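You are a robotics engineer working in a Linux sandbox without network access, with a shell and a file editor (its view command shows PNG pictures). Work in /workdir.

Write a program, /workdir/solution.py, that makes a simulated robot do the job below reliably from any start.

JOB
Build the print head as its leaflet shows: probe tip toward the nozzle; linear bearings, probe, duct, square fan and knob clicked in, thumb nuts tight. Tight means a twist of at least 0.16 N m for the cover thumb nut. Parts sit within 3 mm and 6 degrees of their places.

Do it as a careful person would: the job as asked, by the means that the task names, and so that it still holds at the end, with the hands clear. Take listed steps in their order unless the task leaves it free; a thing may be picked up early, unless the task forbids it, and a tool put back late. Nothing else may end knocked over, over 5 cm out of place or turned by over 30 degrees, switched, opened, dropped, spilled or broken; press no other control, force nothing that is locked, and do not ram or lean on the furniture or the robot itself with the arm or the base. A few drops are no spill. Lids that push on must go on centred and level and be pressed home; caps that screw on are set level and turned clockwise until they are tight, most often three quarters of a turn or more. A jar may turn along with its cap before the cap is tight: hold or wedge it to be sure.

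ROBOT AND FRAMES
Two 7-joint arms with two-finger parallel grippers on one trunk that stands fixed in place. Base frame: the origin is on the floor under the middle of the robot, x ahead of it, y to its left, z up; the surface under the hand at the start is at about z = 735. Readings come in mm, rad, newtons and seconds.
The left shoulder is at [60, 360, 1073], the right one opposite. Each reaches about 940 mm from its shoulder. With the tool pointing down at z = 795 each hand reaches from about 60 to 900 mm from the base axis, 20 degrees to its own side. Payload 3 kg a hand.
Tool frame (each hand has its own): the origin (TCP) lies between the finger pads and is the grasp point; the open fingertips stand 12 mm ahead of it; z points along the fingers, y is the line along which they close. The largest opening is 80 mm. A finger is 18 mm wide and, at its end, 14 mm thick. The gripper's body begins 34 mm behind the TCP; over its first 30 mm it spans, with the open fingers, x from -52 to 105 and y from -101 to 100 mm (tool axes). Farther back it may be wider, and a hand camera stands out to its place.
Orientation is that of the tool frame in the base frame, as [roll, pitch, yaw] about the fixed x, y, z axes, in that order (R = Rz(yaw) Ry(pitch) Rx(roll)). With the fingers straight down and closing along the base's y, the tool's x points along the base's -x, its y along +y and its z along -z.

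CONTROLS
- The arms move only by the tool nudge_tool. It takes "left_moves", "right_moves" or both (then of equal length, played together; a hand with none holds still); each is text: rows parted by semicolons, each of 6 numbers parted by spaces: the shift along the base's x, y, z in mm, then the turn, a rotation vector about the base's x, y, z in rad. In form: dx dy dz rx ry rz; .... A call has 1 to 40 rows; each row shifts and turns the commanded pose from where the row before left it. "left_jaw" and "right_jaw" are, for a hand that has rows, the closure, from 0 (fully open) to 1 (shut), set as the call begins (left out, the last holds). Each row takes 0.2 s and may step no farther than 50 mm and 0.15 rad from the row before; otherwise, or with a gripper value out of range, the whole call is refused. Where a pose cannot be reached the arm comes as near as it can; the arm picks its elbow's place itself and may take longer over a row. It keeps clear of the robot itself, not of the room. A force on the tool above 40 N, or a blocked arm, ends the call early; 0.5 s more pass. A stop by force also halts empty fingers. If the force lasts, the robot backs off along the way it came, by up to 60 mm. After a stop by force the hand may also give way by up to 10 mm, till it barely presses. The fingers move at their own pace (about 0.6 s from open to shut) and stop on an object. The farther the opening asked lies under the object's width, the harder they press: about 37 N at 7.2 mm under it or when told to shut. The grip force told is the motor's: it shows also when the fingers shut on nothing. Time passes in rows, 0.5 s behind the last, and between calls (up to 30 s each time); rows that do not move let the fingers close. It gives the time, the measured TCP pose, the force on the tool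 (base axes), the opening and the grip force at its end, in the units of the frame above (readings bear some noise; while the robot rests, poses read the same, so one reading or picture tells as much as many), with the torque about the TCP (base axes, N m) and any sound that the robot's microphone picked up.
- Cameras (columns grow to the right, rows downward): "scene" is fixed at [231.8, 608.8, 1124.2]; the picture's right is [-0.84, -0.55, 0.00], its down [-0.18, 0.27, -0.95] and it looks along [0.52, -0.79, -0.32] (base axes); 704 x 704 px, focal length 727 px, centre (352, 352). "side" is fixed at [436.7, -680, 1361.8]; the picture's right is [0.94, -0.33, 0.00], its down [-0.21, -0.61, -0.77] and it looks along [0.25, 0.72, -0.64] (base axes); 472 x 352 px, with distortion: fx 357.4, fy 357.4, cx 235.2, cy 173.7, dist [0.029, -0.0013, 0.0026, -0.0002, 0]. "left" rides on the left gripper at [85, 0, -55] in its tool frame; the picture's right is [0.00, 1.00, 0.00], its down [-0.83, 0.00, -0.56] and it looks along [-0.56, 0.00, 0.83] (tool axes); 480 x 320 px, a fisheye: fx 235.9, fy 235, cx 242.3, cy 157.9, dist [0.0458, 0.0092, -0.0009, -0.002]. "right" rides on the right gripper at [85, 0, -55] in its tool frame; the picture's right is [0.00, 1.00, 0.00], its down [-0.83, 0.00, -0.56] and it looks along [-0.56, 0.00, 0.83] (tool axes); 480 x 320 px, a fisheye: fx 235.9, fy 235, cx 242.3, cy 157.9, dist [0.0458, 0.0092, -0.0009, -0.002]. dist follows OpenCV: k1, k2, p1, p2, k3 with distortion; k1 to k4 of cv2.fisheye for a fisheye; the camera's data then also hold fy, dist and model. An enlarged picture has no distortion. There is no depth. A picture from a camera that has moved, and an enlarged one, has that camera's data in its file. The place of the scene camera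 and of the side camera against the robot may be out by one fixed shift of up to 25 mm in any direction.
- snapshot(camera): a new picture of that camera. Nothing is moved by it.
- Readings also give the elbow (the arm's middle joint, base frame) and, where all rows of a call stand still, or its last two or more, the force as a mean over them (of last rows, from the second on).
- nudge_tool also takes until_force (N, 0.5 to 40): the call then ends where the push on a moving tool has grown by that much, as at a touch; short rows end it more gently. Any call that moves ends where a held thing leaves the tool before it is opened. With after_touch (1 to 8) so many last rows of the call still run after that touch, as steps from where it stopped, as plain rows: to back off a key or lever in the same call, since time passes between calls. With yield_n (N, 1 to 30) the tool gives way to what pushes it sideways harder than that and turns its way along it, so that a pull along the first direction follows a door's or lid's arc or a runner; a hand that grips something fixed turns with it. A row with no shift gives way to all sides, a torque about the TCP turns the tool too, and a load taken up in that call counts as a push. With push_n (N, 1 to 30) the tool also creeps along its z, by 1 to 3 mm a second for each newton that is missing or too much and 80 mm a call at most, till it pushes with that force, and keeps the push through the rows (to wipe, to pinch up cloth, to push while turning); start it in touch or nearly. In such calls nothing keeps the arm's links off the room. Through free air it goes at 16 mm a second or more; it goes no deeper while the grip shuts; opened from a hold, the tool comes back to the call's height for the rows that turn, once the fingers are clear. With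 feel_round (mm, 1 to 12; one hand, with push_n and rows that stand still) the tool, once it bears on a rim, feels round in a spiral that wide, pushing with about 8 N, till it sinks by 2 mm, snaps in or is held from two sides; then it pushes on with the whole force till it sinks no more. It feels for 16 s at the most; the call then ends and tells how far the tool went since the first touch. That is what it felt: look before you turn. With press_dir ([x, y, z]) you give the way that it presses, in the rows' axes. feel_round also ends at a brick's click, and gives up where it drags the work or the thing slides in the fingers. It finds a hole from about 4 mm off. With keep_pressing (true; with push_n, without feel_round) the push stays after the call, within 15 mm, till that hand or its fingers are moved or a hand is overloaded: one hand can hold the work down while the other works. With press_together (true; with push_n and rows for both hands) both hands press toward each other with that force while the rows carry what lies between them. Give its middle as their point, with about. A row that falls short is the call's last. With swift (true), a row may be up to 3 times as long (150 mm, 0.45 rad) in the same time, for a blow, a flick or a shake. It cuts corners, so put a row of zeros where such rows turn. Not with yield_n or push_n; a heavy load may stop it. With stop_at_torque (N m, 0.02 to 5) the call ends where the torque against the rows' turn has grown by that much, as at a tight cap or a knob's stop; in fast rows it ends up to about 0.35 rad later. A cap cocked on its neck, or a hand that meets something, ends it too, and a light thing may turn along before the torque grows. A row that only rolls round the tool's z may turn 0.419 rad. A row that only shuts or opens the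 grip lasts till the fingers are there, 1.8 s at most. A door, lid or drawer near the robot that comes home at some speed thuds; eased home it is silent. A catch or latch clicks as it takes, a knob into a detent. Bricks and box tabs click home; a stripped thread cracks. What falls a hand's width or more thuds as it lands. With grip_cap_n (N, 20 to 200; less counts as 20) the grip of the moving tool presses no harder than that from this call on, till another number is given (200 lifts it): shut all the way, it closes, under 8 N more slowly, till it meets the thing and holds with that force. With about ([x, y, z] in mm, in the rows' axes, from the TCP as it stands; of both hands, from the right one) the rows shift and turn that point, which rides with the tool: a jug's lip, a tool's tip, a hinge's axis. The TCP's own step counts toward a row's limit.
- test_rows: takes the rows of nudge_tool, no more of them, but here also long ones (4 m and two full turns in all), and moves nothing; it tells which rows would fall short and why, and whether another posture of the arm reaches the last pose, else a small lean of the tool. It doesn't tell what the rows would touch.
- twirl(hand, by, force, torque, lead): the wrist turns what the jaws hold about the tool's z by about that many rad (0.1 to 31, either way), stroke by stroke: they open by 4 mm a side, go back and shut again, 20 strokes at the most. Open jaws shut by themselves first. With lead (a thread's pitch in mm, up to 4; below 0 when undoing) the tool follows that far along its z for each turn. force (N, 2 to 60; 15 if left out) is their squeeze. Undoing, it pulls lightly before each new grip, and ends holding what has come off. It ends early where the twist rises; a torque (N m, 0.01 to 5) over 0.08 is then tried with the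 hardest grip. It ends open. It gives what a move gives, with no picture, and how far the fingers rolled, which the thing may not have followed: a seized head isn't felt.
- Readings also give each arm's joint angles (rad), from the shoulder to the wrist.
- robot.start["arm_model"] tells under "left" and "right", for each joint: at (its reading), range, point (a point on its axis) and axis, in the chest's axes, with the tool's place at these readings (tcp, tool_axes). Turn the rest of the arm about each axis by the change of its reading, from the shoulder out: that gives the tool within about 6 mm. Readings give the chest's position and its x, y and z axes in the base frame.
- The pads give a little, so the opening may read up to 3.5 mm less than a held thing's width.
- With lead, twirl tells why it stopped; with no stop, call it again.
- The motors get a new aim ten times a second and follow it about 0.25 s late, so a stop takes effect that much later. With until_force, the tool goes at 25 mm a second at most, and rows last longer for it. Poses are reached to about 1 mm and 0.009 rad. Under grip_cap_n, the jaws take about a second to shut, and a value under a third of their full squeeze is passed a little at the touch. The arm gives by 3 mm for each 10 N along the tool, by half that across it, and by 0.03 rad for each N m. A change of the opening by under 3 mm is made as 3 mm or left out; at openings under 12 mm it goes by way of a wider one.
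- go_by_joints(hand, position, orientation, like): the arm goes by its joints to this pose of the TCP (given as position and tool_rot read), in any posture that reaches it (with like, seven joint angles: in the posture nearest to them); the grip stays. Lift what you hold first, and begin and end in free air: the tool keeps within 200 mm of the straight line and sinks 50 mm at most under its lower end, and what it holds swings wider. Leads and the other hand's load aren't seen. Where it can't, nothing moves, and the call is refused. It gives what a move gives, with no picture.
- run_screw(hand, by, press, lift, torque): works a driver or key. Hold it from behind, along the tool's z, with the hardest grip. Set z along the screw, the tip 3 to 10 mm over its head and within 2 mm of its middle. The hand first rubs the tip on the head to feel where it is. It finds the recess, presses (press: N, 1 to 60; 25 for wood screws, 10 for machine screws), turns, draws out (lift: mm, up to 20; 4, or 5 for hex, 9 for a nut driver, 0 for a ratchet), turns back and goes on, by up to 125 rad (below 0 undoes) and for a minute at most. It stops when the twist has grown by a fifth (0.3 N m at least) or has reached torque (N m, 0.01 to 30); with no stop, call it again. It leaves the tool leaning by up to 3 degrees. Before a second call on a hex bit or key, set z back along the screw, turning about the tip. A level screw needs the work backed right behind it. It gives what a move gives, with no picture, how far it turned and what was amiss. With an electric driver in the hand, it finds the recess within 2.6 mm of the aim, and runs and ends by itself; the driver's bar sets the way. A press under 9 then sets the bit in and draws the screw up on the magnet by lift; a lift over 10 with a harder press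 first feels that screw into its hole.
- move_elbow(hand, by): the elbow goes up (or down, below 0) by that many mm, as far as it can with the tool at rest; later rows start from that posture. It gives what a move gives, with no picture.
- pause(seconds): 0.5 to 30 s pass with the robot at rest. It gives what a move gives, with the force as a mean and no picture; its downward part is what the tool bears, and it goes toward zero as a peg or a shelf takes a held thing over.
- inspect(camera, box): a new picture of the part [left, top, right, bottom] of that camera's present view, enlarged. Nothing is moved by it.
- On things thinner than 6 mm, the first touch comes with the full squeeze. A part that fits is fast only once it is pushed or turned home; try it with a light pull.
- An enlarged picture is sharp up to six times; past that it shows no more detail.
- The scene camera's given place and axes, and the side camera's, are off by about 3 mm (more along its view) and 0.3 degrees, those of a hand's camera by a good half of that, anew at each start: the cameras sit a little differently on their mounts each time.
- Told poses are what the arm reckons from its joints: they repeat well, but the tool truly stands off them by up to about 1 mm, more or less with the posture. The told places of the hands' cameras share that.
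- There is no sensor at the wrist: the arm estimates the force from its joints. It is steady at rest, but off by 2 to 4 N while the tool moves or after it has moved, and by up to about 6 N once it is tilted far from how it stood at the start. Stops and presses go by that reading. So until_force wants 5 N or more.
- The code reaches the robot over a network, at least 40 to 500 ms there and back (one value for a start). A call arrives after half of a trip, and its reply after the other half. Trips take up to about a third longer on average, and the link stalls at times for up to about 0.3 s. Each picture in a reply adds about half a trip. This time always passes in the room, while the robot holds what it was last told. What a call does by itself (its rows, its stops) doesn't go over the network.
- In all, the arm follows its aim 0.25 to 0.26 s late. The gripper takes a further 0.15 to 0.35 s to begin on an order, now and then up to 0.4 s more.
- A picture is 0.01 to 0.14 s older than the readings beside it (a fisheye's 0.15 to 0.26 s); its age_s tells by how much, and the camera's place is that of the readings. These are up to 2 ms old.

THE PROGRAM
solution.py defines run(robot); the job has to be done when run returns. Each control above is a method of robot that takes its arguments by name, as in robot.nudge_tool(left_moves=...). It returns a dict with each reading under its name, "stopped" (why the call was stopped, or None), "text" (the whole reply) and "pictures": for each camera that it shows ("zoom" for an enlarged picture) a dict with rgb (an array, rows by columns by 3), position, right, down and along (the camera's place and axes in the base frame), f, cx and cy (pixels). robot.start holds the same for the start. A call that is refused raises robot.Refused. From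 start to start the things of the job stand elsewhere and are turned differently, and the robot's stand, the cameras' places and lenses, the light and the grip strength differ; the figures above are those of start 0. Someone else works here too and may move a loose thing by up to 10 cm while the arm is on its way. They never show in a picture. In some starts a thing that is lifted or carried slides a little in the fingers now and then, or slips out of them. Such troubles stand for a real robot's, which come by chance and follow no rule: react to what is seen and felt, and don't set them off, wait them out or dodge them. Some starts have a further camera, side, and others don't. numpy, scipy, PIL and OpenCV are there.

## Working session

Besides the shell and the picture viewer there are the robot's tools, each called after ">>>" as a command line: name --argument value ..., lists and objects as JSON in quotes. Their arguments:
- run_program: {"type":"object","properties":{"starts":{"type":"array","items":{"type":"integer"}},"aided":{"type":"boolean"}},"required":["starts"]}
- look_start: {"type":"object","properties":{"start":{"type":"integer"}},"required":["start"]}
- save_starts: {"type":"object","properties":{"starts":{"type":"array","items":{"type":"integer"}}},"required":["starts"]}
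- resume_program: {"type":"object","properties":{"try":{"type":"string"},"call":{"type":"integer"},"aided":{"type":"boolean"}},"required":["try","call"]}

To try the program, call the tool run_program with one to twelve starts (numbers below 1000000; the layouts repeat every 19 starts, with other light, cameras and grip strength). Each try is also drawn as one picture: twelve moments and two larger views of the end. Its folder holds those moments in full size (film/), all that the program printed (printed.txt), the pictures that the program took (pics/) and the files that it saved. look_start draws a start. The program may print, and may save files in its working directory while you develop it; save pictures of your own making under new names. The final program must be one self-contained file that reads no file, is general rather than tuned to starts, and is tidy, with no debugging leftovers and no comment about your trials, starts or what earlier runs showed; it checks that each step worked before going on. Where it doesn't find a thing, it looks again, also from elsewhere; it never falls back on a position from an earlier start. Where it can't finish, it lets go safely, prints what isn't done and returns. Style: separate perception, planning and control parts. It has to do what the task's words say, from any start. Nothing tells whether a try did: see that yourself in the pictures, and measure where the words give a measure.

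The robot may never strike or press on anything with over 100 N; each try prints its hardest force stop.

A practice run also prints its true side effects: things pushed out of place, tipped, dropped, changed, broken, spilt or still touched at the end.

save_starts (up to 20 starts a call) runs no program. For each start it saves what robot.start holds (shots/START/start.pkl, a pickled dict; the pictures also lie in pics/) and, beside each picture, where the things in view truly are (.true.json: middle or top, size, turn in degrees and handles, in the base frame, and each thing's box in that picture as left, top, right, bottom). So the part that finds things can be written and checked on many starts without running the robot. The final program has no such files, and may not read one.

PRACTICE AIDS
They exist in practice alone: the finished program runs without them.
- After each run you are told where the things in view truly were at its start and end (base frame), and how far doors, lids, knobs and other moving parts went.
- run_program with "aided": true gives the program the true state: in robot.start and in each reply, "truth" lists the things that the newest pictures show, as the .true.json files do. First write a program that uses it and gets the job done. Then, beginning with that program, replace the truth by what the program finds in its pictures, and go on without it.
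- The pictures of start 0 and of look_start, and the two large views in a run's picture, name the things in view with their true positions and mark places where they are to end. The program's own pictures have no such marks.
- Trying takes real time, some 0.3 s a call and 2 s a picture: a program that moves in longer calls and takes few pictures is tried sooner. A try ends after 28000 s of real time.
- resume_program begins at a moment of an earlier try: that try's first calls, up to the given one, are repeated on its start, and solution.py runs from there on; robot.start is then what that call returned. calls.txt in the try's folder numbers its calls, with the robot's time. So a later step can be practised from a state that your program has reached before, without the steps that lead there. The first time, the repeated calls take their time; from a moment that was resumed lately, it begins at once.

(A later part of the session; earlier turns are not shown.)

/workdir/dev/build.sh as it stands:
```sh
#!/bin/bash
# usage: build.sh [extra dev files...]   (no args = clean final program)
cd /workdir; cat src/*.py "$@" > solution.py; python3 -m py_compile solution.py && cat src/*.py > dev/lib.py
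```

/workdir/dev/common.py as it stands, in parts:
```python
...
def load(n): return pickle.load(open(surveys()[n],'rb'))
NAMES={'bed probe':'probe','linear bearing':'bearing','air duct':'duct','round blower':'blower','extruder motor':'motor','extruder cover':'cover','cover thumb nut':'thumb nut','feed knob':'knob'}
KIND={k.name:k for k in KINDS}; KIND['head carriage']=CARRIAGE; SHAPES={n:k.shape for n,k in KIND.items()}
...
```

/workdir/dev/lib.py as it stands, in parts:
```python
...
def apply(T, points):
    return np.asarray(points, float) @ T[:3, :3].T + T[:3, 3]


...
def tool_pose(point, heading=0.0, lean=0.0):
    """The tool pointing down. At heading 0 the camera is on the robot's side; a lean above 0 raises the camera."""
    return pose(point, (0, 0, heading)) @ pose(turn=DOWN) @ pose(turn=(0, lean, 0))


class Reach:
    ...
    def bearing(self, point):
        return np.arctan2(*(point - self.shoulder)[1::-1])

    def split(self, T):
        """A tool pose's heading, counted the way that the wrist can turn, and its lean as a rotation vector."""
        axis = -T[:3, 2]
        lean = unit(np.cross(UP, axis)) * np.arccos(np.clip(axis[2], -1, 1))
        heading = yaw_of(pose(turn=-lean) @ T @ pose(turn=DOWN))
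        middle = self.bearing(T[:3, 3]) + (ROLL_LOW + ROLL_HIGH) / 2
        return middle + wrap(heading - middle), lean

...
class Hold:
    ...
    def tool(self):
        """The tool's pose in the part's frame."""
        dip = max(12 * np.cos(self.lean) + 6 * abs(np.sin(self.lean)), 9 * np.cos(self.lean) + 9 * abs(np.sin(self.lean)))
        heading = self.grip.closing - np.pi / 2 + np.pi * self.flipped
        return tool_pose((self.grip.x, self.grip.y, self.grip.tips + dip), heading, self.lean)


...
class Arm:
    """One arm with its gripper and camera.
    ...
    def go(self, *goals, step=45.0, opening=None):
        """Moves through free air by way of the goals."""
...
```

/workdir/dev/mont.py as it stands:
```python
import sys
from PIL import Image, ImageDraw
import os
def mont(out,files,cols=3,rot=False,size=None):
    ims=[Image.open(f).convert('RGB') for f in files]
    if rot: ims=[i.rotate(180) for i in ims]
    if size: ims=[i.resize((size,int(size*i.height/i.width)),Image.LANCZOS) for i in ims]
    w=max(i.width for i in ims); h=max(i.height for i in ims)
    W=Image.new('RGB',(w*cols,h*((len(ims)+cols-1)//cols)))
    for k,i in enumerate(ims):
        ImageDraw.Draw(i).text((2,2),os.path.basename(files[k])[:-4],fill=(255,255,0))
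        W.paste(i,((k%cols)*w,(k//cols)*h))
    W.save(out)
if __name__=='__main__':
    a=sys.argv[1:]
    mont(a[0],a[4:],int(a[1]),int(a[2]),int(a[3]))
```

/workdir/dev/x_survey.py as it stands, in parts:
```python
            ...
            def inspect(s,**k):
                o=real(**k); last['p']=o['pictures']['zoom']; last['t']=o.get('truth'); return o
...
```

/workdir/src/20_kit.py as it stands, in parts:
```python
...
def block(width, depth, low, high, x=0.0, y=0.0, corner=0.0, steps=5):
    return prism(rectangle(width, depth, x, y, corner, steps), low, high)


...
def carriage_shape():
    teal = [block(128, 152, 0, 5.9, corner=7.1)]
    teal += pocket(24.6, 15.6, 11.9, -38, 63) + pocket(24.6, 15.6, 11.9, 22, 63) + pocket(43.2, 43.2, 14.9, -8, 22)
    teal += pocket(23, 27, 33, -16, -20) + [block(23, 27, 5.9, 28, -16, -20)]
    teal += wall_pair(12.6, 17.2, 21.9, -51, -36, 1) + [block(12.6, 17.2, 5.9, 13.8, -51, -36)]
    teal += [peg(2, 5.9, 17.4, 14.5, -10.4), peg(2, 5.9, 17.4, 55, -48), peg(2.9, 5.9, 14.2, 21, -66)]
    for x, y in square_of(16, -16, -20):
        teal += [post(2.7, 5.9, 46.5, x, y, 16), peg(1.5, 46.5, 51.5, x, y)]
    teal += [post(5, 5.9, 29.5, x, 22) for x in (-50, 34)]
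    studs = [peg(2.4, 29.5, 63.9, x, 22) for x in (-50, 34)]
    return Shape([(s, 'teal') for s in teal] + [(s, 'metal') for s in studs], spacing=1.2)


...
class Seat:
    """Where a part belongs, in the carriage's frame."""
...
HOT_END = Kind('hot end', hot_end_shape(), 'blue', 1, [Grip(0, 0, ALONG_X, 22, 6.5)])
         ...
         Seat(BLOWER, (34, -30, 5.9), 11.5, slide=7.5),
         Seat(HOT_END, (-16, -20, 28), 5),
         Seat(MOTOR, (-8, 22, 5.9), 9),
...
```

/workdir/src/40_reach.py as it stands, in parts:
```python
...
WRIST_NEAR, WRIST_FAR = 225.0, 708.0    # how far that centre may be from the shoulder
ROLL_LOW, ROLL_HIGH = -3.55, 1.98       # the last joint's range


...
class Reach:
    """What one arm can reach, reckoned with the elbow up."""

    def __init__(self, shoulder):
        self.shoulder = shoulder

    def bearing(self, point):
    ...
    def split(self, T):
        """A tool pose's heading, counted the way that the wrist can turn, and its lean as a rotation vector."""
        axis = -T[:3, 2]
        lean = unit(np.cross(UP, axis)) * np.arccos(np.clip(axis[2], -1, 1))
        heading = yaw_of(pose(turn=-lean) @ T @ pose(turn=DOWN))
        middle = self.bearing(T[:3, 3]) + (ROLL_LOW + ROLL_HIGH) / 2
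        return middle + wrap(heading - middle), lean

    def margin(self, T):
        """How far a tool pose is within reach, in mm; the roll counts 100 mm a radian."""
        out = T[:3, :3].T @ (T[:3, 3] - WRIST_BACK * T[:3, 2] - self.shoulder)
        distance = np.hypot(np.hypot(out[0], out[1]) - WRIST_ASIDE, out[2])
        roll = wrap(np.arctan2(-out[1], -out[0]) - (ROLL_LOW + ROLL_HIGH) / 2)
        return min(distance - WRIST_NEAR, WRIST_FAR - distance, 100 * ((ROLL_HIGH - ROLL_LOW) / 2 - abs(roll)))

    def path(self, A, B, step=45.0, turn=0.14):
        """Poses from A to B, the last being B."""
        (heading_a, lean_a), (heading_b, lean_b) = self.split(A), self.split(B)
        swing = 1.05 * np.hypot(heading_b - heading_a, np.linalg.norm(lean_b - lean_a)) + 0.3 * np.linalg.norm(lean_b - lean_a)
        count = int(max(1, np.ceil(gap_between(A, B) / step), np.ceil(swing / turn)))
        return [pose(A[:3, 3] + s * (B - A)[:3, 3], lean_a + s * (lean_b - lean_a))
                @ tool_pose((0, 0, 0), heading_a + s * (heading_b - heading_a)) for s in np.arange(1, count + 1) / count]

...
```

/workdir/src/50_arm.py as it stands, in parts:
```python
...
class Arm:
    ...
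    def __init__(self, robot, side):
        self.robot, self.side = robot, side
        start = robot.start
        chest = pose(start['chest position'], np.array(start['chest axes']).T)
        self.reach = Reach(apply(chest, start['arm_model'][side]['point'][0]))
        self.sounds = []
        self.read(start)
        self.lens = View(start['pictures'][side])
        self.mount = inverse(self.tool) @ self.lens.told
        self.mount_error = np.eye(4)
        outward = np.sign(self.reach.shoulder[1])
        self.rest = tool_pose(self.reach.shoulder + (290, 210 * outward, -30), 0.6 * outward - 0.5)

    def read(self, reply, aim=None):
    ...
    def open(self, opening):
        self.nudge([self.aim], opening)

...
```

>>> resume_program --try "015_start14" --call 414 --aided true

```text
start 14: the program ran to its end; ended at 731 s after 81 calls; force stops 0; side effects: none; picture: runs/016_start14/film.png
truly, at the start (base frame, mm): head carriage middle [553.0, -1.0, 767.0], turned 85.0 degrees; extruder motor middle [515.0, 274.0, 763.0], turned -41.0 degrees; extruder body middle [621.0, 179.0, 744.0], turned 11.0 degrees; drive gear middle [347.0, 142.0, 742.0], turned 32.0 degrees; idler wheel middle [480.0, 154.0, 740.0], turned 11.0 degrees; extruder cover middle [377.0, 248.0, 738.0], turned 119.0 degrees; hot end middle [641.0, -149.0, 743.0], turned -20.0 degrees; round blower middle [563.0, -296.0, 742.0], turned 146.0 degrees; cover thumb nut middle [532.0, 123.0, 741.0], turned -81.0 degrees; cover thumb nut middle [435.0, -142.0, 741.0], turned -179.0 degrees; feed knob middle [494.0, -128.0, 740.0], turned -161.0 degrees; square fan middle [414.0, 97.0, 740.0], turned -163.0 degrees; air duct middle [424.0, -28.0, 746.0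], turned -126.0 degrees; bed probe middle [683.0, -270.0, 741.0], turned -43.0 degrees; linear bearing middle [402.0, 26.0, 742.0], turned -70.0 degrees; linear bearing middle [497.0, -172.0, 742.0], turned 16.0 degrees
truly, at the end (base frame, mm): head carriage middle [555.0, 68.0, 767.0], turned -146.0 degrees; extruder motor middle [573.0, 54.0, 769.0], turned 34.0 degrees; extruder body middle [574.0, 54.0, 774.0], turned 34.0 degrees; drive gear middle [573.0, 55.0, 774.0], turned -155.0 degrees; idler wheel middle [585.0, 68.0, 776.0], turned 135.0 degrees; extruder cover middle [573.0, 54.0, 786.0], turned -146.0 degrees; hot end middle [550.0, 105.0, 773.0], turned -146.0 degrees; round blower middle [509.0, 75.0, 748.0], turned -146.0 degrees; cover thumb nut middle [609.0, 78.0, 799.0], turned 97.0 degrees; cover thumb nut middle [539.0, 31.0, 796.0], turned -98.0 degrees; feed knob middle [494.0, -128.0, 740.0], turned -161.0 degrees; square fan middle [411.0, 128.0, 740.0], turned -136.0 degrees; air duct middle [507.0, 116.0, 753.0], turned -145.0 degrees; bed probe middle [577.0, 127.0, 755.0], turned -146.0 degrees; linear bearing middle [622.0, 37.0, 748.0], turned 34.0 degrees; linear bearing middle [572.0, 4.0, 748.0], turned -145.0 degrees
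  T [('head carr', [503.0, 48.0, 767.0], -56.0), ('cover thu', [494.0, 101.0, 799.0], -173.0), ('cover thu', [541.0, 32.0, 796.0], -5.0)]
0 [539.3, 31.2, 808.2] 21.4 18.5 -0.03/0
[539.4, 31.1, 806.4]
  T [('head carr', [503.0, 48.0, 767.0], -56.0), ('cover thu', [494.0, 102.0, 799.0], -173.0), ('cover thu', [540.0, 32.0, 796.0], -6.0)]
[539.5, 31.0, 802.8] 21.6
   0.01/13 0.20/11 0.11/8 0.14/7 0.09/4 0.12/3 0.03/4 0.27/4 0.28/4 0.12/4 0.10/3 0.13/3 0.18/4 P0.15/4 U-0.23/0 O0.04/0 [539.1, 30.9, 808.5]
  T [('head carr', [509.0, 55.0, 767.0], -69.0), ('cover thu', [512.0, 109.0, 799.0], 174.0), ('cover thu', [541.0, 30.0, 796.0], -19.0)]
1 [538.7, 31.1, 808.0] 21.6 38.2 -0.04/0
[538.9, 31.0, 807.9]
  T [('head carr', [515.0, 63.0, 767.0], -82.0), ('cover thu', [530.0, 115.0, 799.0], 161.0), ('cover thu', [541.0, 32.0, 796.0], -32.0)]
[540.4, 30.9, 803.8] 21.2
   -0.05/19 0.14/16 0.22/16 0.30/13 0.27/11 0.49/12 0.48/10 0.13/11 0.29/11 0.34/10 0.38/9 0.13/9 0.12/8 P0.10/8 U-0.04/-0 O-0.04/-0 [538.9, 30.8, 807.9]
  T [('head carr', [525.0, 69.0, 767.0], -99.0), ('cover thu', [554.0, 115.0, 799.0], 144.0), ('cover thu', [541.0, 32.0, 796.0], -49.0)]
2 [538.8, 31.3, 808.7] 21.2 38.3 0.01/-0
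[539.1, 31.2, 808.6]
  T [('head carr', [525.0, 70.0, 767.0], -100.0), ('cover thu', [555.0, 115.0, 799.0], 143.0), ('cover thu', [541.0, 32.0, 796.0], -50.0)]
[539.9, 30.2, 802.5] 21.2
   0.00/26 0.07/26 0.05/21 0.27/18 0.61/18 0.45/16 0.24/12 0.07/14 0.34/11 0.29/11 0.36/10 0.18/10 0.23/10 P0.12/10 U0.03/-0 O-0.01/0 [539.6, 30.9, 808.0]
  T [('head carr', [538.0, 71.0, 767.0], -118.0), ('cover thu', [581.0, 105.0, 799.0], 125.0), ('cover thu', [541.0, 31.0, 796.0], -69.0)]
3 [539.2, 31.2, 808.5] 21.2 37.7 -0.13/-1
[539.4, 31.1, 808.4]
  T [('head carr', [538.0, 73.0, 767.0], -119.0), ('cover thu', [581.0, 106.0, 799.0], 124.0), ('cover thu', [541.0, 32.0, 796.0], -71.0)]
[540.9, 30.3, 802.5] 21.2
   -0.16/25 0.27/24 0.22/21 0.43/19 0.38/16 0.12/14 -0.01/12 0.40/12 0.40/11 0.16/10 0.34/11 0.29/12 0.30/10 P0.23/10 U-0.11/1 O0.09/1 [539.3, 31.2, 808.0]
  T [('head carr', [555.0, 68.0, 767.0], -146.0), ('cover thu', [609.0, 78.0, 799.0], 97.0), ('cover thu', [539.0, 31.0, 796.0], -98.0)]
```

```bash
cd /workdir
for f in runs/01[0-3]*/calls2.txt; do echo $f $(grep -oE " w [0-9.]+ [0-9.]+" $f | awk '$2>3 && $3>10{print int($3)}' | sort | uniq -c | sort -rn | head -2 | awk '{print $2}'); done; grep -E "gripper_force" runs/00*/printed.txt | head -3 | cut -c1-200
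```

```text
runs/010_start4/calls2.txt 27 26
runs/012_start14/calls2.txt 38 37
runs/013_start14/calls2.txt 38 37
runs/013_start7/calls2.txt 35 36
runs/002_start4/printed.txt:dict_keys(['stopped', 'text', 'time_s', 'left_position', 'left_tool_rot', 'left_force', 'left_moment', 'left_grip_width', 'left_gripper_force', 'left_joint angles', 'left_e
runs/002_start4/printed.txt:left_gripper_force: 0.0
runs/002_start4/printed.txt:right_gripper_force: 0.1
```

```bash
cd /workdir && cat > dev/x_nut.py <<'E'
def run(robot):
    def rows(n,dz=0,rz=0): return '; '.join(['0 0 %.4f 0 0 %.4f'%(dz/n,rz/n)]*n)
    def truth():
        t=robot.inspect(camera='scene',box=[100,300,500,700])['truth']
        y=[e['yaw'] for e in t if e['name'] in('head carriage','cover thumb nut')]; return y[0],(y[2]-y[0])%360
    def f(o): return '%.2f/%.0f%s'%(o['left_moment'][2],o['left_force'][2],(' '+o['heard'] if o.get('heard') else '')+('S' if o['stopped'] else ''))
    import numpy as np
    from scipy.spatial.transform import Rotation as R
    o=robot.start; r=o['left_tool_rot']
    fix=(R.from_euler('xyz',[np.pi,0,r[2]])*R.from_euler('xyz',r).inv()).as_rotvec()
    o=robot.nudge_tool(left_moves='0 0 0 %.4f %.4f %.4f'%tuple(fix)); told=False
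    for k in range(9):
        o=robot.nudge_tool(left_moves=rows(8,0,2.6-o['left_tool_rot'][2]))
        o=robot.nudge_tool(left_moves=rows(1),left_jaw=1.0); z=o['left_position'][2]
        o=robot.nudge_tool(left_moves=rows(1,-8)); out=[f(o)]
        for j in range(6):
            left=o['left_tool_rot'][2]+0.4
            if left<0.1: break
            o=robot.nudge_tool(left_moves=rows(int(left/0.2)+1,0,-left),stop_at_torque=0.15); out.append('%.2f:'%(2.6-o['left_tool_rot'][2])+f(o))
            if o['stopped'] and not told: told=True; print(o['stopped'])
        o=robot.nudge_tool(left_moves=rows(1,0.3*o['left_force'][2]+1)+'; '+rows(3),left_jaw=0.6); out.append('O'+f(o)+' dz%.1f'%(o['left_position'][2]-z))
        o=robot.nudge_tool(left_moves=rows(1,807.5-o['left_position'][2]))
        t=truth(); print(k,' '.join(out),t)
        if t[0]<60: break
E
cp dev/x_nut.py solution.py
```

```text
(no output)
```

>>> resume_program --try "013_start14" --call 292 --aided true

```text
start 14: the program ran to its end; ended at 607 s after 54 calls; force stops 0; side effects: none; picture: runs/017_start14/film.png
truly, at the start (base frame, mm): head carriage middle [553.0, -1.0, 767.0], turned 85.0 degrees; extruder motor middle [515.0, 274.0, 763.0], turned -41.0 degrees; extruder body middle [621.0, 179.0, 744.0], turned 11.0 degrees; drive gear middle [347.0, 142.0, 742.0], turned 32.0 degrees; idler wheel middle [480.0, 154.0, 740.0], turned 11.0 degrees; extruder cover middle [377.0, 248.0, 738.0], turned 119.0 degrees; hot end middle [641.0, -149.0, 743.0], turned -20.0 degrees; round blower middle [563.0, -296.0, 742.0], turned 146.0 degrees; cover thumb nut middle [532.0, 123.0, 741.0], turned -81.0 degrees; cover thumb nut middle [435.0, -142.0, 741.0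], turned -179.0 degrees; feed knob middle [494.0, -128.0, 740.0], turned -161.0 degrees; square fan middle [414.0, 97.0, 740.0], turned -163.0 degrees; air duct middle [424.0, -28.0, 746.0], turned -126.0 degrees; bed probe middle [683.0, -270.0, 741.0], turned -43.0 degrees; linear bearing middle [402.0, 26.0, 742.0], turned -70.0 degrees; linear bearing middle [497.0, -172.0, 742.0], turned 16.0 degrees
truly, at the end (base frame, mm): head carriage middle [504.0, 18.0, 767.0], turned -12.0 degrees; extruder motor middle [501.0, 41.0, 769.0], turned 168.0 degrees; extruder body middle [500.0, 41.0, 774.0], turned 168.0 degrees; drive gear middle [501.0, 41.0, 774.0], turned -22.0 degrees; idler wheel middle [483.0, 44.0, 776.0], turned -93.0 degrees; extruder cover middle [501.0, 41.0, 786.0], turned -12.0 degrees; hot end middle [481.0, -11.0, 773.0], turned -13.0 degrees; round blower middle [531.0, -20.0, 748.0], turned -12.0 degrees; cover thumb nut middle [460.0, 50.0, 799.0], turned -129.0 degrees; cover thumb nut middle [542.0, 32.0, 796.0], turned 70.0 degrees; feed knob middle [494.0, -128.0, 740.0], turned -161.0 degrees; square fan middle [414.0, 97.0, 740.0], turned -163.0 degrees; air duct middle [502.0, -50.0, 753.0], turned -11.0 degrees; bed probe middle [446.0, -6.0, 755.0], turned -12.0 degrees; linear bearing middle [480.0, 88.0, 748.0], turned 168.0 degrees; linear bearing middle [539.0, 75.0, 748.0], turned -12.0 degrees
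0 0.08/18 2.99:0.04/15 O0.16/-0 dz-2.7 (82.0, 303.0)
1 0.11/18 3.00:0.07/15 O0.05/1 dz-2.5 (82.0, 131.0)
stopped in row 3 (left hand): the torque grew by the amount asked; the commanded pose is now the measured one
2 -0.05/19 0.13:0.06/-0S 3.00:0.18/0 O0.02/0 dz0.9 (82.0, 319.0)
3 -0.13/19 0.21:0.03/0S 3.00:0.12/-1 O0.11/-1 dz0.1 (82.0, 147.0)
4 0.02/18 3.00:0.08/16 O0.08/0 dz-2.6 (82.0, 332.0)
5 0.11/18 3.00:0.02/15 O0.07/-0 dz-2.7 (82.0, 160.0)
6 -0.05/19 0.09:-0.10/2S 0.28:0.17/-0S 3.00:0.05/0 O0.09/0 dz1.2 (-12.0, 82.0)
```

```bash
cd /workdir
cat > dev/x_nut.py <<'E'
def run(robot):
    def rows(n,dz=0,rz=0): return '; '.join(['0 0 %.4f 0 0 %.4f'%(dz/n,rz/n)]*n)
    def truth():
        t=robot.inspect(camera='scene',box=[100,300,500,700])['truth']
        y=[e['yaw'] for e in t if e['name'] in('head carriage','cover thumb nut')]; return y[0],(y[2]-y[0])%360
    def f(o): return '%.2f/%.0f%s'%(o['left_moment'][2],o['left_force'][2],(' '+o['heard'] if o.get('heard') else '')+('S' if o['stopped'] else ''))
    o=robot.start
    for cap,P in ((21,0),(21,8),(24,10),(27,11),(27,16),(32,16),(40,20)):
        o=robot.nudge_tool(left_moves=rows(8,0,1.0-o['left_tool_rot'][2]))
        o=robot.nudge_tool(left_moves=rows(1),left_jaw=1.0,grip_cap_n=cap); z=o['left_position'][2]; g=o['left_gripper_force']
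        o=robot.nudge_tool(left_moves=rows(1,-0.4*P)); out=[f(o)]
        for j in range(10):
            o=robot.nudge_tool(left_moves=rows(1,-0.2*(P>0),-0.1)); out.append(f(o))
        o=robot.nudge_tool(left_moves=rows(1,0.3*o['left_force'][2]+0.5)+'; '+rows(3),left_jaw=0.6); out.append('O'+f(o)+' dz%.1f'%(o['left_position'][2]-z))
        o=robot.nudge_tool(left_moves=rows(1,807-o['left_position'][2]))
        print(g,' '.join(out),truth())
E
cp dev/x_nut.py solution.py
```

```text
(no output)
```

>>> resume_program --try "017_start14" --call 346 --aided true

```text
start 14: the program ran to its end; ended at 708 s after 112 calls; force stops 0; side effects: none; picture: runs/018_start14/film.png
truly, at the start (base frame, mm): head carriage middle [553.0, -1.0, 767.0], turned 85.0 degrees; extruder motor middle [515.0, 274.0, 763.0], turned -41.0 degrees; extruder body middle [621.0, 179.0, 744.0], turned 11.0 degrees; drive gear middle [347.0, 142.0, 742.0], turned 32.0 degrees; idler wheel middle [480.0, 154.0, 740.0], turned 11.0 degrees; extruder cover middle [377.0, 248.0, 738.0], turned 119.0 degrees; hot end middle [641.0, -149.0, 743.0], turned -20.0 degrees; round blower middle [563.0, -296.0, 742.0], turned 146.0 degrees; cover thumb nut middle [532.0, 123.0, 741.0], turned -81.0 degrees; cover thumb nut middle [435.0, -142.0, 741.0], turned -179.0 degrees; feed knob middle [494.0, -128.0, 740.0], turned -161.0 degrees; square fan middle [414.0, 97.0, 740.0], turned -163.0 degrees; air duct middle [424.0, -28.0, 746.0], turned -126.0 degrees; bed probe middle [683.0, -270.0, 741.0], turned -43.0 degrees; linear bearing middle [402.0, 26.0, 742.0], turned -70.0 degrees; linear bearing middle [497.0, -172.0, 742.0], turned 16.0 degrees
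truly, at the end (base frame, mm): head carriage middle [534.0, 74.0, 767.0], turned -110.0 degrees; extruder motor middle [557.0, 74.0, 769.0], turned 70.0 degrees; extruder body middle [558.0, 74.0, 774.0], turned 70.0 degrees; drive gear middle [557.0, 74.0, 774.0], turned -119.0 degrees; idler wheel middle [563.0, 90.0, 776.0], turned 169.0 degrees; extruder cover middle [558.0, 74.0, 786.0], turned -110.0 degrees; hot end middle [508.0, 100.0, 773.0], turned -110.0 degrees; round blower middle [493.0, 52.0, 748.0], turned -110.0 degrees; cover thumb nut middle [572.0, 113.0, 799.0], turned 133.0 degrees; cover thumb nut middle [543.0, 34.0, 796.0], turned -54.0 degrees; feed knob middle [494.0, -128.0, 740.0], turned -161.0 degrees; square fan middle [409.0, 128.0, 740.0], turned -141.0 degrees; air duct middle [467.0, 84.0, 753.0], turned -109.0 degrees; bed probe middle [518.0, 134.0, 755.0], turned -110.0 degrees; linear bearing middle [606.0, 88.0, 748.0], turned 70.0 degrees; linear bearing middle [586.0, 32.0, 748.0], turned -109.0 degrees
18.3 -0.06/-0 0.07/-0 -0.01/0 0.08/0 0.05/1 0.07/0 0.06/-0 0.08/-0 0.12/-0 -0.06/-0 0.03/-1 O-0.01/-1 dz0.1 (-65.0, 81.0)
18.4 0.09/6 0.06/7 0.10/7 0.10/6 0.13/5 0.04/4 0.27/5 0.28/5 0.12/5 0.17/4 0.06/4 O0.07/0 dz-3.4 (-71.0, 76.0)
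22.2 -0.12/9 0.14/9 0.31/7 0.32/6 0.07/6 0.03/8 0.15/5 0.33/4 0.25/4 0.26/6 0.16/5 O0.02/0 dz-3.5 (-79.0, 72.0)
23.6 0.01/12 -0.02/9 0.08/9 0.13/7 0.12/8 0.29/6 0.41/5 0.06/7 -0.01/4 0.17/4 0.30/4 O0.15/1 dz-5.1 (-85.0, 72.0)
23.0 0.07/13 0.08/12 0.07/10 0.11/9 0.08/9 0.18/8 0.23/6 0.27/6 0.26/8 0.13/8 0.12/7 O0.18/1 dz-5.0 (-94.0, 70.0)
30.2 -0.10/14 0.14/12 0.34/13 0.32/12 0.21/9 0.27/9 0.03/9 0.24/8 0.25/8 0.29/9 0.09/11 O0.00/2 dz-4.2 (-105.0, 64.0)
38.0 0.08/19 0.29/17 0.32/16 0.19/14 0.17/13 0.31/12 0.42/13 0.32/13 0.34/13 0.09/15 0.14/13 O-0.16/3 dz-4.8 (-110.0, 56.0)
```

```bash
cd /workdir
cat > dev/x_nut.py <<'E'
def run(robot):
    import numpy as np
    def rows(n,dz=0,rz=0): return '; '.join(['0 0 %.4f 0 0 %.4f'%(dz/n,rz/n)]*n)
    def truth():
        t=robot.inspect(camera='scene',box=[100,300,500,700])['truth']
        y=[e['yaw'] for e in t if e['name'] in('head carriage','cover thumb nut')]; return int(y[0]),int((y[2]-y[0])%360)
    def grip(P):
        o=robot.nudge_tool(left_moves=rows(1),left_jaw=1.0)
        return robot.nudge_tool(left_moves=rows(1,-0.4*P))
    def free(o,yaw):
        o=robot.nudge_tool(left_moves=rows(1,0.3*o['left_force'][2]+0.5)+'; '+rows(3),left_jaw=0.6)
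        return robot.nudge_tool(left_moves=rows(8,807-o['left_position'][2],yaw-o['left_tool_rot'][2]))
    o=robot.start
    for rep in range(2):
        o=free(o,0); grip(14); o=robot.nudge_tool(left_moves=rows(8,0,0.7+0.5*rep)); o=free(o,1.0); o=grip(14); out=[truth()]
        for g in range(8):
            m=[]
            for j in range(5):
                o=robot.nudge_tool(left_moves=rows(1,-0.03,-0.03)); m.append(o['left_moment'][2])
            out+=['%.2f/%.0f'%(np.mean(m),o['left_force'][2]),truth()]
        print(*out)
    for thr in (0.16,0.16,0.16,0.16,0.25,0.25):
        o=free(o,0); grip(14); o=robot.nudge_tool(left_moves=rows(8,0,np.radians(115-truth()[1]))); o=free(o,1.0); o=grip(14)
        o=robot.nudge_tool(left_moves=rows(3,0,-0.15)); b=o['left_moment'][2]
        o=robot.nudge_tool(left_moves=rows(36,-1,-1.1),stop_at_torque=max(0.02,thr+0.04-b)); print(thr,b,bool(o['stopped']),truth())
E
cp dev/x_nut.py solution.py
```

```text
(no output)
```

>>> resume_program --try "017_start14" --call 346 --aided true

```text
start 14: the program ran to its end; ended at 808 s after 194 calls; force stops 0; side effects: ph nut1 is still touched; picture: runs/019_start14/film.png
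truly, at the start (base frame, mm): head carriage middle [553.0, -1.0, 767.0], turned 85.0 degrees; extruder motor middle [515.0, 274.0, 763.0], turned -41.0 degrees; extruder body middle [621.0, 179.0, 744.0], turned 11.0 degrees; drive gear middle [347.0, 142.0, 742.0], turned 32.0 degrees; idler wheel middle [480.0, 154.0, 740.0], turned 11.0 degrees; extruder cover middle [377.0, 248.0, 738.0], turned 119.0 degrees; hot end middle [641.0, -149.0, 743.0], turned -20.0 degrees; round blower middle [563.0, -296.0, 742.0], turned 146.0 degrees; cover thumb nut middle [532.0, 123.0, 741.0], turned -81.0 degrees; cover thumb nut middle [435.0, -142.0, 741.0], turned -179.0 degrees; feed knob middle [494.0, -128.0, 740.0], turned -161.0 degrees; square fan middle [414.0, 97.0, 740.0], turned -163.0 degrees; air duct middle [424.0, -28.0, 746.0], turned -126.0 degrees; bed probe middle [683.0, -270.0, 741.0], turned -43.0 degrees; linear bearing middle [402.0, 26.0, 742.0], turned -70.0 degrees; linear bearing middle [497.0, -172.0, 742.0], turned 16.0 degrees
truly, at the end (base frame, mm): head carriage middle [508.0, 15.0, 767.0], turned -11.0 degrees; extruder motor middle [505.0, 38.0, 769.0], turned 170.0 degrees; extruder body middle [504.0, 39.0, 774.0], turned 169.0 degrees; drive gear middle [505.0, 38.0, 774.0], turned -20.0 degrees; idler wheel middle [488.0, 41.0, 776.0], turned -91.0 degrees; extruder cover middle [504.0, 39.0, 786.0], turned -10.0 degrees; hot end middle [486.0, -15.0, 773.0], turned -11.0 degrees; round blower middle [537.0, -22.0, 748.0], turned -11.0 degrees; cover thumb nut middle [463.0, 46.0, 799.0], turned -128.0 degrees; cover thumb nut middle [546.0, 31.0, 796.0], turned 69.0 degrees; feed knob middle [494.0, -128.0, 740.0], turned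 -161.0 degrees; square fan middle [414.0, 97.0, 740.0], turned -163.0 degrees; air duct middle [509.0, -52.0, 753.0], turned -10.0 degrees; bed probe middle [451.0, -11.0, 755.0], turned -11.0 degrees; linear bearing middle [482.0, 84.0, 748.0], turned 169.0 degrees; linear bearing middle [541.0, 73.0, 748.0], turned -10.0 degrees
(-12, 123) -0.00/12 (-12, 114) 0.06/11 (-12, 105) 0.10/11 (-12, 97) 0.08/11 (-12, 89) 0.15/12 (-12, 80) 0.18/10 (-12, 72) 0.25/10 (-12, 68) 0.22/8 (-12, 67)
(-12, 126) 0.05/12 (-12, 117) 0.05/12 (-12, 108) 0.07/11 (-12, 100) 0.12/11 (-12, 91) 0.09/12 (-12, 83) 0.24/11 (-12, 76) 0.20/12 (-12, 71) 0.21/10 (-12, 71)
0.16 0.03 True (-12, 82)
0.16 0.02 True (-11, 87)
0.16 0.06 True (-11, 90)
0.16 0.0 True (-11, 92)
0.25 0.0 True (-11, 83)
0.25 -0.02 True (-11, 80)
```

```bash
cd /workdir
cat > dev/x_nut.py <<'E'
def run(robot):
    def f(o): print(o['time_s'],o['right_position'],o['right_tool_rot'],o['right_joint angles'],o['right_elbow'],[l for l in o['text'].split('\n') if not l.startswith(('left','right_','time_s','chest'))])
    f(robot.start)
    for r in ('0 30 0 0 0 0','0 0 0 0 0 0.5','0 0 0 0 0 -0.5'): print(robot.test_rows(right_moves=r)['text'][:300])
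    f(robot.move_elbow(hand='right',by=300))
    for r in ('-50 100 0 0 0 0','0 0 0 0 0 0.5','0 0 0 0 0 -0.5'): print(robot.test_rows(right_moves=r)['text'][:300])
E
cp dev/x_nut.py solution.py
```

```text
(no output)
```

>>> resume_program --try "013_start7" --call 242

```text
start 7: the program ran to its end; ended at 372 s after 7 calls; force stops 0; side effects: none; picture: runs/020_start7/film.png
truly, at the start (base frame, mm): head carriage middle [479.0, -29.0, 767.0], turned 5.0 degrees; extruder motor middle [641.0, 35.0, 763.0], turned 63.0 degrees; extruder body middle [700.0, 138.0, 744.0], turned -121.0 degrees; drive gear middle [654.0, -25.0, 742.0], turned -126.0 degrees; idler wheel middle [596.0, -259.0, 740.0], turned -28.0 degrees; extruder cover middle [423.0, 143.0, 738.0], turned -48.0 degrees; hot end middle [447.0, -417.0, 743.0], turned 6.0 degrees; round blower middle [441.0, -291.0, 742.0], turned -79.0 degrees; cover thumb nut middle [601.0, -53.0, 741.0], turned 171.0 degrees; cover thumb nut middle [346.0, 105.0, 741.0], turned -29.0 degrees; feed knob middle [476.0, -142.0, 740.0], turned -179.0 degrees; square fan middle [513.0, -217.0, 740.0], turned -54.0 degrees; air duct middle [334.0, -147.0, 746.0], turned -111.0 degrees; bed probe middle [304.0, -56.0, 741.0], turned 1.0 degrees; linear bearing middle [282.0, -345.0, 742.0], turned 88.0 degrees; linear bearing middle [432.0, -361.0, 742.0], turned 177.0 degrees
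truly, at the end (base frame, mm): head carriage middle [483.0, -31.0, 767.0], turned 5.0 degrees; extruder motor middle [473.0, -10.0, 769.0], turned 95.0 degrees; extruder body middle [473.0, -10.0, 774.0], turned 5.0 degrees; drive gear middle [473.0, -10.0, 774.0], turned -105.0 degrees; idler wheel middle [456.0, -11.0, 776.0], turned 13.0 degrees; extruder cover middle [423.0, 143.0, 738.0], turned -48.0 degrees; hot end middle [470.0, -65.0, 773.0], turned 5.0 degrees; round blower middle [520.0, -60.0, 748.0], turned 5.0 degrees; cover thumb nut middle [601.0, -53.0, 741.0], turned 171.0 degrees; cover thumb nut middle [346.0, 105.0, 741.0], turned -29.0 degrees; feed knob middle [476.0, -142.0, 740.0], turned -179.0 degrees; square fan middle [513.0, -217.0, 740.0], turned -54.0 degrees; air duct middle [502.0, -96.0, 753.0], turned 5.0 degrees; bed probe middle [435.0, -72.0, 755.0], turned 5.0 degrees; linear bearing middle [439.0, 28.0, 748.0], turned 6.0 degrees; linear bearing middle [499.0, 33.0, 748.0], turned -175.0 degrees
370.1 [459.4, 70.1, 857.9] [-3.138, -0.003, 2.56] [2.859, -1.004, -1.918, 1.993, -1.127, 1.07, 2.073] [352.0, -363.9, 1219.2] ['right hand out of reach, approached as far as the arm can: row 5 (row 5: joint 1, 7 at its end (1 is at the shoulder); short by 23.0 mm and 0.14 rad)', "right joints allow a turn about the tool's z of: [0.0, -5.76]"]
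right hand would fall short: row 1 (row 1: joint 1, 7 at its end (1 is at the shoulder); short by 27.0 mm and 0.0 rad; another posture of the arm reaches the last pose)
every row is in reach
right hand would fall short: row 1 (row 1: joint 1, 7 at its end (1 is at the shoulder); short by 1.0 mm and 0.489 rad; another posture of the arm reaches the last pose)
371.6 [459.6, 69.7, 857.7] [-3.138, -0.003, 2.56] [2.857, -1.004, -1.916, 1.993, -1.127, 1.07, 2.072] [352.0, -363.9, 1219.2] ['right hand out of reach, approached as far as the arm can: row 1']
right hand would fall short: row 1 (row 1: joint 1, 7 at its end (1 is at the shoulder); short by 110.0 mm and 0.0 rad; another posture of the arm reaches the last pose)
every row is in reach
right hand would fall short: row 1 (row 1: joint 1, 7 at its end (1 is at the shoulder); short by 1.0 mm and 0.489 rad; another posture of the arm reaches the last pose)
```

```bash
cd /workdir
cat > dev/x_move.py <<'E'
np.set_printoptions(precision=2,suppress=True,linewidth=200)
def run(robot):
    arms={s:Arm(robot,s) for s in ('left','right')}
    def f(t): print(t,'%.0f'%a.reply['time_s'],a.tool[:3,3].round(),np.array(a.reply[a.side+'_joint angles']),np.round(a.reply[a.side+'_elbow']))
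    for a in arms.values(): a.go(a.rest); f('rest')
    a=arms['right']
    for p,h in (((500,-30,880),0.6),((500,-30,880),2.3),((500,-30,880),0.6),((500,-30,880),-2.5),((500,-30,880),0.6),((300,-345,880),0),((500,-30,880),0.6),((600,-260,880),-2.5),((420,140,880),2.5),((300,-60,880),-1)):
        try: a.go(tool_pose(p,h))
        except Trouble as e: print(e)
        f(h)
    a.read(robot.move_elbow(hand='right',by=300)); f('elbow')
    a.go(tool_pose((500,-30,880),0.6)); f('go')
    a.read(robot.move_elbow(hand='right',by=300)); f('elbow')
    a.go(tool_pose((500,-100,1000),0.6)); f('go')
    for p,h in (((500,-100,1000),0.6),((420,140,950),2.5),((300,-345,950),-2)):
        T=tool_pose(p,h); b=a.reach.bearing(T[:3,3])
        try: a.read(robot.go_by_joints(hand='right',position=list(T[:3,3]),orientation=list(Rotation.from_matrix(T[:3,:3]).as_euler('xyz')),like=[b,0,0,2.1,0,1.0,h-b])); f('joints')
        except robot.Refused as e: print('refused',e)
E
dev/build.sh dev/x_move.py
```

```text
(no output)
```

>>> run_program --starts '[7]' --aided true

```text
start 7: the program ran to its end; ended at 69 s after 21 calls; force stops 0; side effects: none; picture: runs/021_start7/film.png
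truly, at the start (base frame, mm): head carriage middle [479.0, -29.0, 767.0], turned 5.0 degrees; extruder motor middle [641.0, 35.0, 763.0], turned 63.0 degrees; extruder body middle [700.0, 138.0, 744.0], turned -121.0 degrees; drive gear middle [654.0, -25.0, 742.0], turned -126.0 degrees; idler wheel middle [596.0, -259.0, 740.0], turned -28.0 degrees; extruder cover middle [423.0, 143.0, 738.0], turned -48.0 degrees; hot end middle [447.0, -417.0, 743.0], turned 6.0 degrees; round blower middle [441.0, -291.0, 742.0], turned -79.0 degrees; cover thumb nut middle [601.0, -53.0, 741.0], turned 171.0 degrees; cover thumb nut middle [346.0, 105.0, 741.0], turned -29.0 degrees; feed knob middle [476.0, -142.0, 740.0], turned -179.0 degrees; square fan middle [513.0, -217.0, 740.0], turned -54.0 degrees; air duct middle [334.0, -147.0, 746.0], turned -111.0 degrees; bed probe middle [304.0, -56.0, 741.0], turned 1.0 degrees; linear bearing middle [282.0, -345.0, 742.0], turned 88.0 degrees; linear bearing middle [432.0, -361.0, 742.0], turned 177.0 degrees
truly, at the end (base frame, mm): head carriage middle [479.0, -29.0, 767.0], turned 5.0 degrees; extruder motor middle [641.0, 35.0, 763.0], turned 63.0 degrees; extruder body middle [700.0, 138.0, 744.0], turned -121.0 degrees; drive gear middle [654.0, -25.0, 742.0], turned -126.0 degrees; idler wheel middle [596.0, -259.0, 740.0], turned -28.0 degrees; extruder cover middle [423.0, 143.0, 738.0], turned -48.0 degrees; hot end middle [447.0, -417.0, 743.0], turned 6.0 degrees; round blower middle [441.0, -291.0, 742.0], turned -79.0 degrees; cover thumb nut middle [601.0, -53.0, 741.0], turned 171.0 degrees; cover thumb nut middle [346.0, 105.0, 741.0], turned -29.0 degrees; feed knob middle [476.0, -142.0, 740.0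], turned -179.0 degrees; square fan middle [513.0, -217.0, 740.0], turned -54.0 degrees; air duct middle [334.0, -147.0, 746.0], turned -111.0 degrees; bed probe middle [304.0, -56.0, 741.0], turned 1.0 degrees; linear bearing middle [282.0, -345.0, 742.0], turned 88.0 degrees; linear bearing middle [432.0, -361.0, 742.0], turned 177.0 degrees
rest 3 [ 350.  570. 1042.] [-0.1  -0.64 -0.51  2.68 -0.34  1.06 -0.25] [ -74.  388. 1370.]
rest 6 [ 350. -570. 1043.] [-0.51 -0.56 -0.12  2.69 -0.07  1.02  0.53] [ -32. -320. 1384.]
0.6 9 [501. -31. 881.] [ 0.27  0.32  0.37  2.21 -0.19  0.64  0.18] [ 218. -285. 1349.]
2.3 12 [500. -30. 881.] [ 0.    0.37  0.64  2.21 -0.36  0.65 -1.41] [ 236. -311. 1344.]
0.6 16 [500. -31. 880.] [ 0.28  0.32  0.35  2.22 -0.18  0.63  0.17] [ 217. -285. 1349.]
the right hand fell short
-2.5 23 [500. -32. 880.] [ 1.94  1.7  -1.66  2.11  1.63  1.71  2.07] [  24.  -37. 1041.]
0.6 28 [500. -30. 881.] [ 1.94  1.32 -1.5   2.11  1.39  1.39 -0.74] [  26.  -43. 1145.]
the right hand fell short
0 31 [ 316. -321.  881.] [ 2.32  1.52 -1.66  3.04  1.48  1.53 -0.76] [ -94.  -73. 1095.]
0.6 33 [501. -29. 880.] [ 1.94  1.43 -1.54  2.1   1.46  1.49 -0.75] [  24.  -38. 1115.]
-2.5 39 [ 602. -260.  880.] [ 1.48  1.46 -1.55  2.1   1.48  1.5   1.88] [ 170.  -54. 1107.]
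2.5 48 [420. 140. 880.] [ 2.06  1.28 -1.42  1.87  1.34  1.36 -2.25] [ -13.  -51. 1151.]
-1 54 [301. -59. 881.] [ 2.63  1.3  -1.6   2.65  1.41  1.34  1.  ] [-165. -140. 1160.]
elbow 56 [301. -60. 880.] [ 2.87  0.25 -1.87  2.75  0.49  0.52  1.54] [  29. -270. 1385.]
go 59 [500. -29. 880.] [ 1.41  0.42 -0.77  2.2   0.46  0.69 -0.28] [ 145. -188. 1337.]
elbow 60 [500. -30. 881.] [ 1.28  0.37 -0.63  2.21  0.35  0.66 -0.2 ] [ 157. -205. 1344.]
go 62 [ 499. -100. 1000.] [ 1.3  -0.04 -0.76  2.29 -0.04  0.87 -0.04] [ 128. -329. 1391.]
joints 64 [ 500. -100. 1000.] [ 0.9  -0.02 -0.36  2.29 -0.02  0.87 -0.06] [ 126. -324. 1391.]
joints 69 [420. 140. 950.] [-0.19  1.38  1.63  1.84 -1.37  1.57 -0.84] [ 379. -338. 1138.]
refused it found no way there; nothing moved
```

```bash
cd /workdir
python3 - <<'E'
s=open('src/40_reach.py').read()
s=s.replace("""ROLL_LOW, ROLL_HIGH = -3.55, 1.98       # the last joint's range
""","""ROLL_SPARE = 0.12                       # what is left unused at each end of the last joint's range
""")
s=s.replace("""    def __init__(self, shoulder):
        self.shoulder = shoulder
""","""    def __init__(self, chest, model):
        self.shoulder = apply(chest, model['point'][0])
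        self.roll_sense = -np.sign(np.dot(model['axis'][-1], model['tool_axes'][2]))
        self.roll_middle = self.roll_sense * np.mean(model['range'][-1])
        self.roll_half = np.ptp(model['range'][-1]) / 2 - ROLL_SPARE
""")
s=s.replace("self.bearing(T[:3, 3]) + (ROLL_LOW + ROLL_HIGH) / 2","self.bearing(T[:3, 3]) + self.roll_middle")
s=s.replace("- (ROLL_LOW + ROLL_HIGH) / 2)","- self.roll_middle)").replace("((ROLL_HIGH - ROLL_LOW) / 2 - abs(roll))","(self.roll_half - abs(roll))")
open('src/40_reach.py','w').write(s)
s=open('src/50_arm.py').read()
s=s.replace("Reach(apply(chest, start['arm_model'][side]['point'][0]))","Reach(chest, start['arm_model'][side])").replace("0.6 * outward - 0.5","0.3 * outward")
open('src/50_arm.py','w').write(s)
s=open('src/20_kit.py').read()
s=s.replace("Seat(HOT_END, (-16, -20, 28), 5)","Seat(HOT_END, (-16, -20, 29.9), 3.1)").replace("block(23, 27, 5.9, 28, -16, -20)","block(23, 27, 5.9, 29.9, -16, -20)")
open('src/20_kit.py','w').write(s)
E
dev/build.sh; cat dev/t9.py dev/t5.py dev/x_survey.py; python3 - <<'E'
import sys; sys.path.insert(0,'dev')
from common import *
d=load(6); print({k:(type(v).__name__,len(v)) for k,v in d.items()})
import json
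seen={}
for f in glob.glob('shots/6/pics/*.true.json'):
    j=json.load(open(f)); j=j if isinstance(j,list) else j.get('things',j)
    for e in j:
        if e['name'] not in NAMES and e['name'] not in KIND: seen[(e['name'],tuple(e.get('centre',())))]=(e.get('size'),e.get('yaw'))
for k,v in seen.items(): print(k,v)
E
```

```text
from common import *
R={'left':Reach(np.array([60,360,1073.])),'right':Reach(np.array([60,-360,1073.]))}
for n in range(19):
    tr=[true_pose(e) for e in load(n)['truth']]
    for _,T in tr: T[2,3]=735
    b=Bench(tr[0][1]); b.loose=[Sighting(KIND[m],T) for m,T in tr[1:]]; o=[]; t=time.time()
    for seat in SEATS:
        p=next(p for p in b.loose if p.kind is seat.kind); c=plan_carry(R,b,p,seat)
        o.append('%s%.1f'%(c.side[0],c.cost) if c else '--'+seat.kind.name[:5]); b.loose.remove(p); b.seated[seat]=seat.pose
    print(n,' '.join(o),'%.0fs'%(time.time()-t))
from common import *
import collections
from multiprocessing import Pool
KS=[KIND[a] for a in sys.argv[1:]] or KINDS
def job(n):
    D=load(n); t=time.process_time(); vs=[View(q['pic'],blockers=[(hand_shape(80),q['tool'])]) for q in D['tiles']]
    tr=[true_pose(e) for e in D['truth']]; out=[]; got=set()
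    for iv,v in enumerate(vs):
        for k in KS:
            for s in sightings(v,k):
                what='-'; ok=False
                for i,(m,T) in enumerate(tr):
                    d=np.linalg.norm((apply(T,SHAPES[m].middle)-s.middle)[:2])
                    if d<SHAPES[m].radius+5: what=m
                    if m==k.name and d<8 and (not k.turns or abs(wrap(yaw_of(T)-yaw_of(s.pose),2*np.pi/k.turns))<0.15): ok=1e-9+abs(wrap(yaw_of(T)-yaw_of(s.pose),2*np.pi/k.turns) if k.turns else 0); got.add(i); break
                out.append((k.name,ok,what,s.score,n,iv,s.pose,v.shows(apply(s.pose,k.shape.corners)).mean()))
    print(n,len(out),'t %.1f'%(time.process_time()-t),'missed',[tr[i][0] for i in range(1,16) if i not in got and KIND[tr[i][0]] in KS],flush=True)
    return out
if __name__=='__main__':
    R=sum(Pool(2).map(job,range(19)),[]); pickle.dump(R,open('/tmp/det.pkl','wb'))
    for k in KS:
        a=[r[3] for r in R if r[0]==k.name and r[1]]; f=sorted([r for r in R if r[0]==k.name and not r[1] and r[7]>0.95],key=lambda r:-r[3])
        print(k.name,len(a),np.percentile(a,[0,10,50]),'yaw',np.degrees(np.percentile([r[1] for r in R if r[0]==k.name and r[1]],[50,90,100])),'false',len(f),[(r[2],round(r[3],2),r[4],r[5]) for r in f[:4]])
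import pickle,time
def run(robot):
    t0=time.time()
    arms={s:Arm(robot,s) for s in ('left','right')}
    truth=robot.start['truth']; c=np.array(truth[0]['centre']); c[2]=735
    D={'truth':truth,'tiles':[],'cal':{'left':[],'right':[]},'start':robot.start}
    real=robot.inspect; last={}
    def shot(a,p,r):
        class W:
            def inspect(s,**k):
                o=real(**k); last['p']=o['pictures']['zoom']; last['t']=o.get('truth'); return o
        a.robot=W(); a.look(p,r); a.robot=robot
        return dict(pic=last['p'],tool=a.tool,side=a.side,target=p,truth=last['t'],opening=a.opening)
    arms['right'].go(arms['right'].rest)
    for s,ys in (('left',(70,270)),('right',(-130,-330))):
        a=arms[s]
        try:
            for slant,swing in ((0.1,0),(0.65,1.0),(0.7,-0.5),(0.5,-2.0)):
                T=a.reach.vantage(a.mount,c+[0,0,15],270,slant,swing); a.go(T); D['cal'][s].append(shot(a,c+[0,0,15],105))
            for k,y in enumerate(ys):
                for x in (-210,-40,130)[::1 if k else -1]:
                    p=c+[x,y,0]; T=a.reach.vantage(a.mount,p,370,0.4); a.go(T); D['tiles'].append(shot(a,p,130))
        except Trouble as e: print('TROUBLE',e,a.reply['text'])
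        a.go(a.rest)
    pickle.dump(D,open('survey.pkl','wb')); print('real',time.time()-t0)
{'truth': ('list', 16), 'tiles': ('list', 12), 'cal': ('dict', 2), 'start': ('dict', 24)}
```

```bash
cd /workdir && python3 - <<'E'
import sys; sys.path.insert(0,'dev')
from common import *
import collections
names=collections.Counter()
for n in range(19):
    d=load(n); seen={}
    for q in d['tiles']+d['cal']['left']+d['cal']['right']:
        for e in q['truth'] or []:
            if e['name'] not in NAMES and e['name'] not in KIND: seen[(e['name'],tuple(e.get('centre',())))]=(e.get('size'),e.get('yaw'))
    names.update(k[0] for k in seen)
    if n in(6,):
        for k,v in seen.items(): print(k,v)
print(names)
E
python3 dev/mont.py pics/m.png 4 0 470 shots/{0,2,6,13,1,3,9,16}/pics/*scene.png
```

```text
Counter()
```

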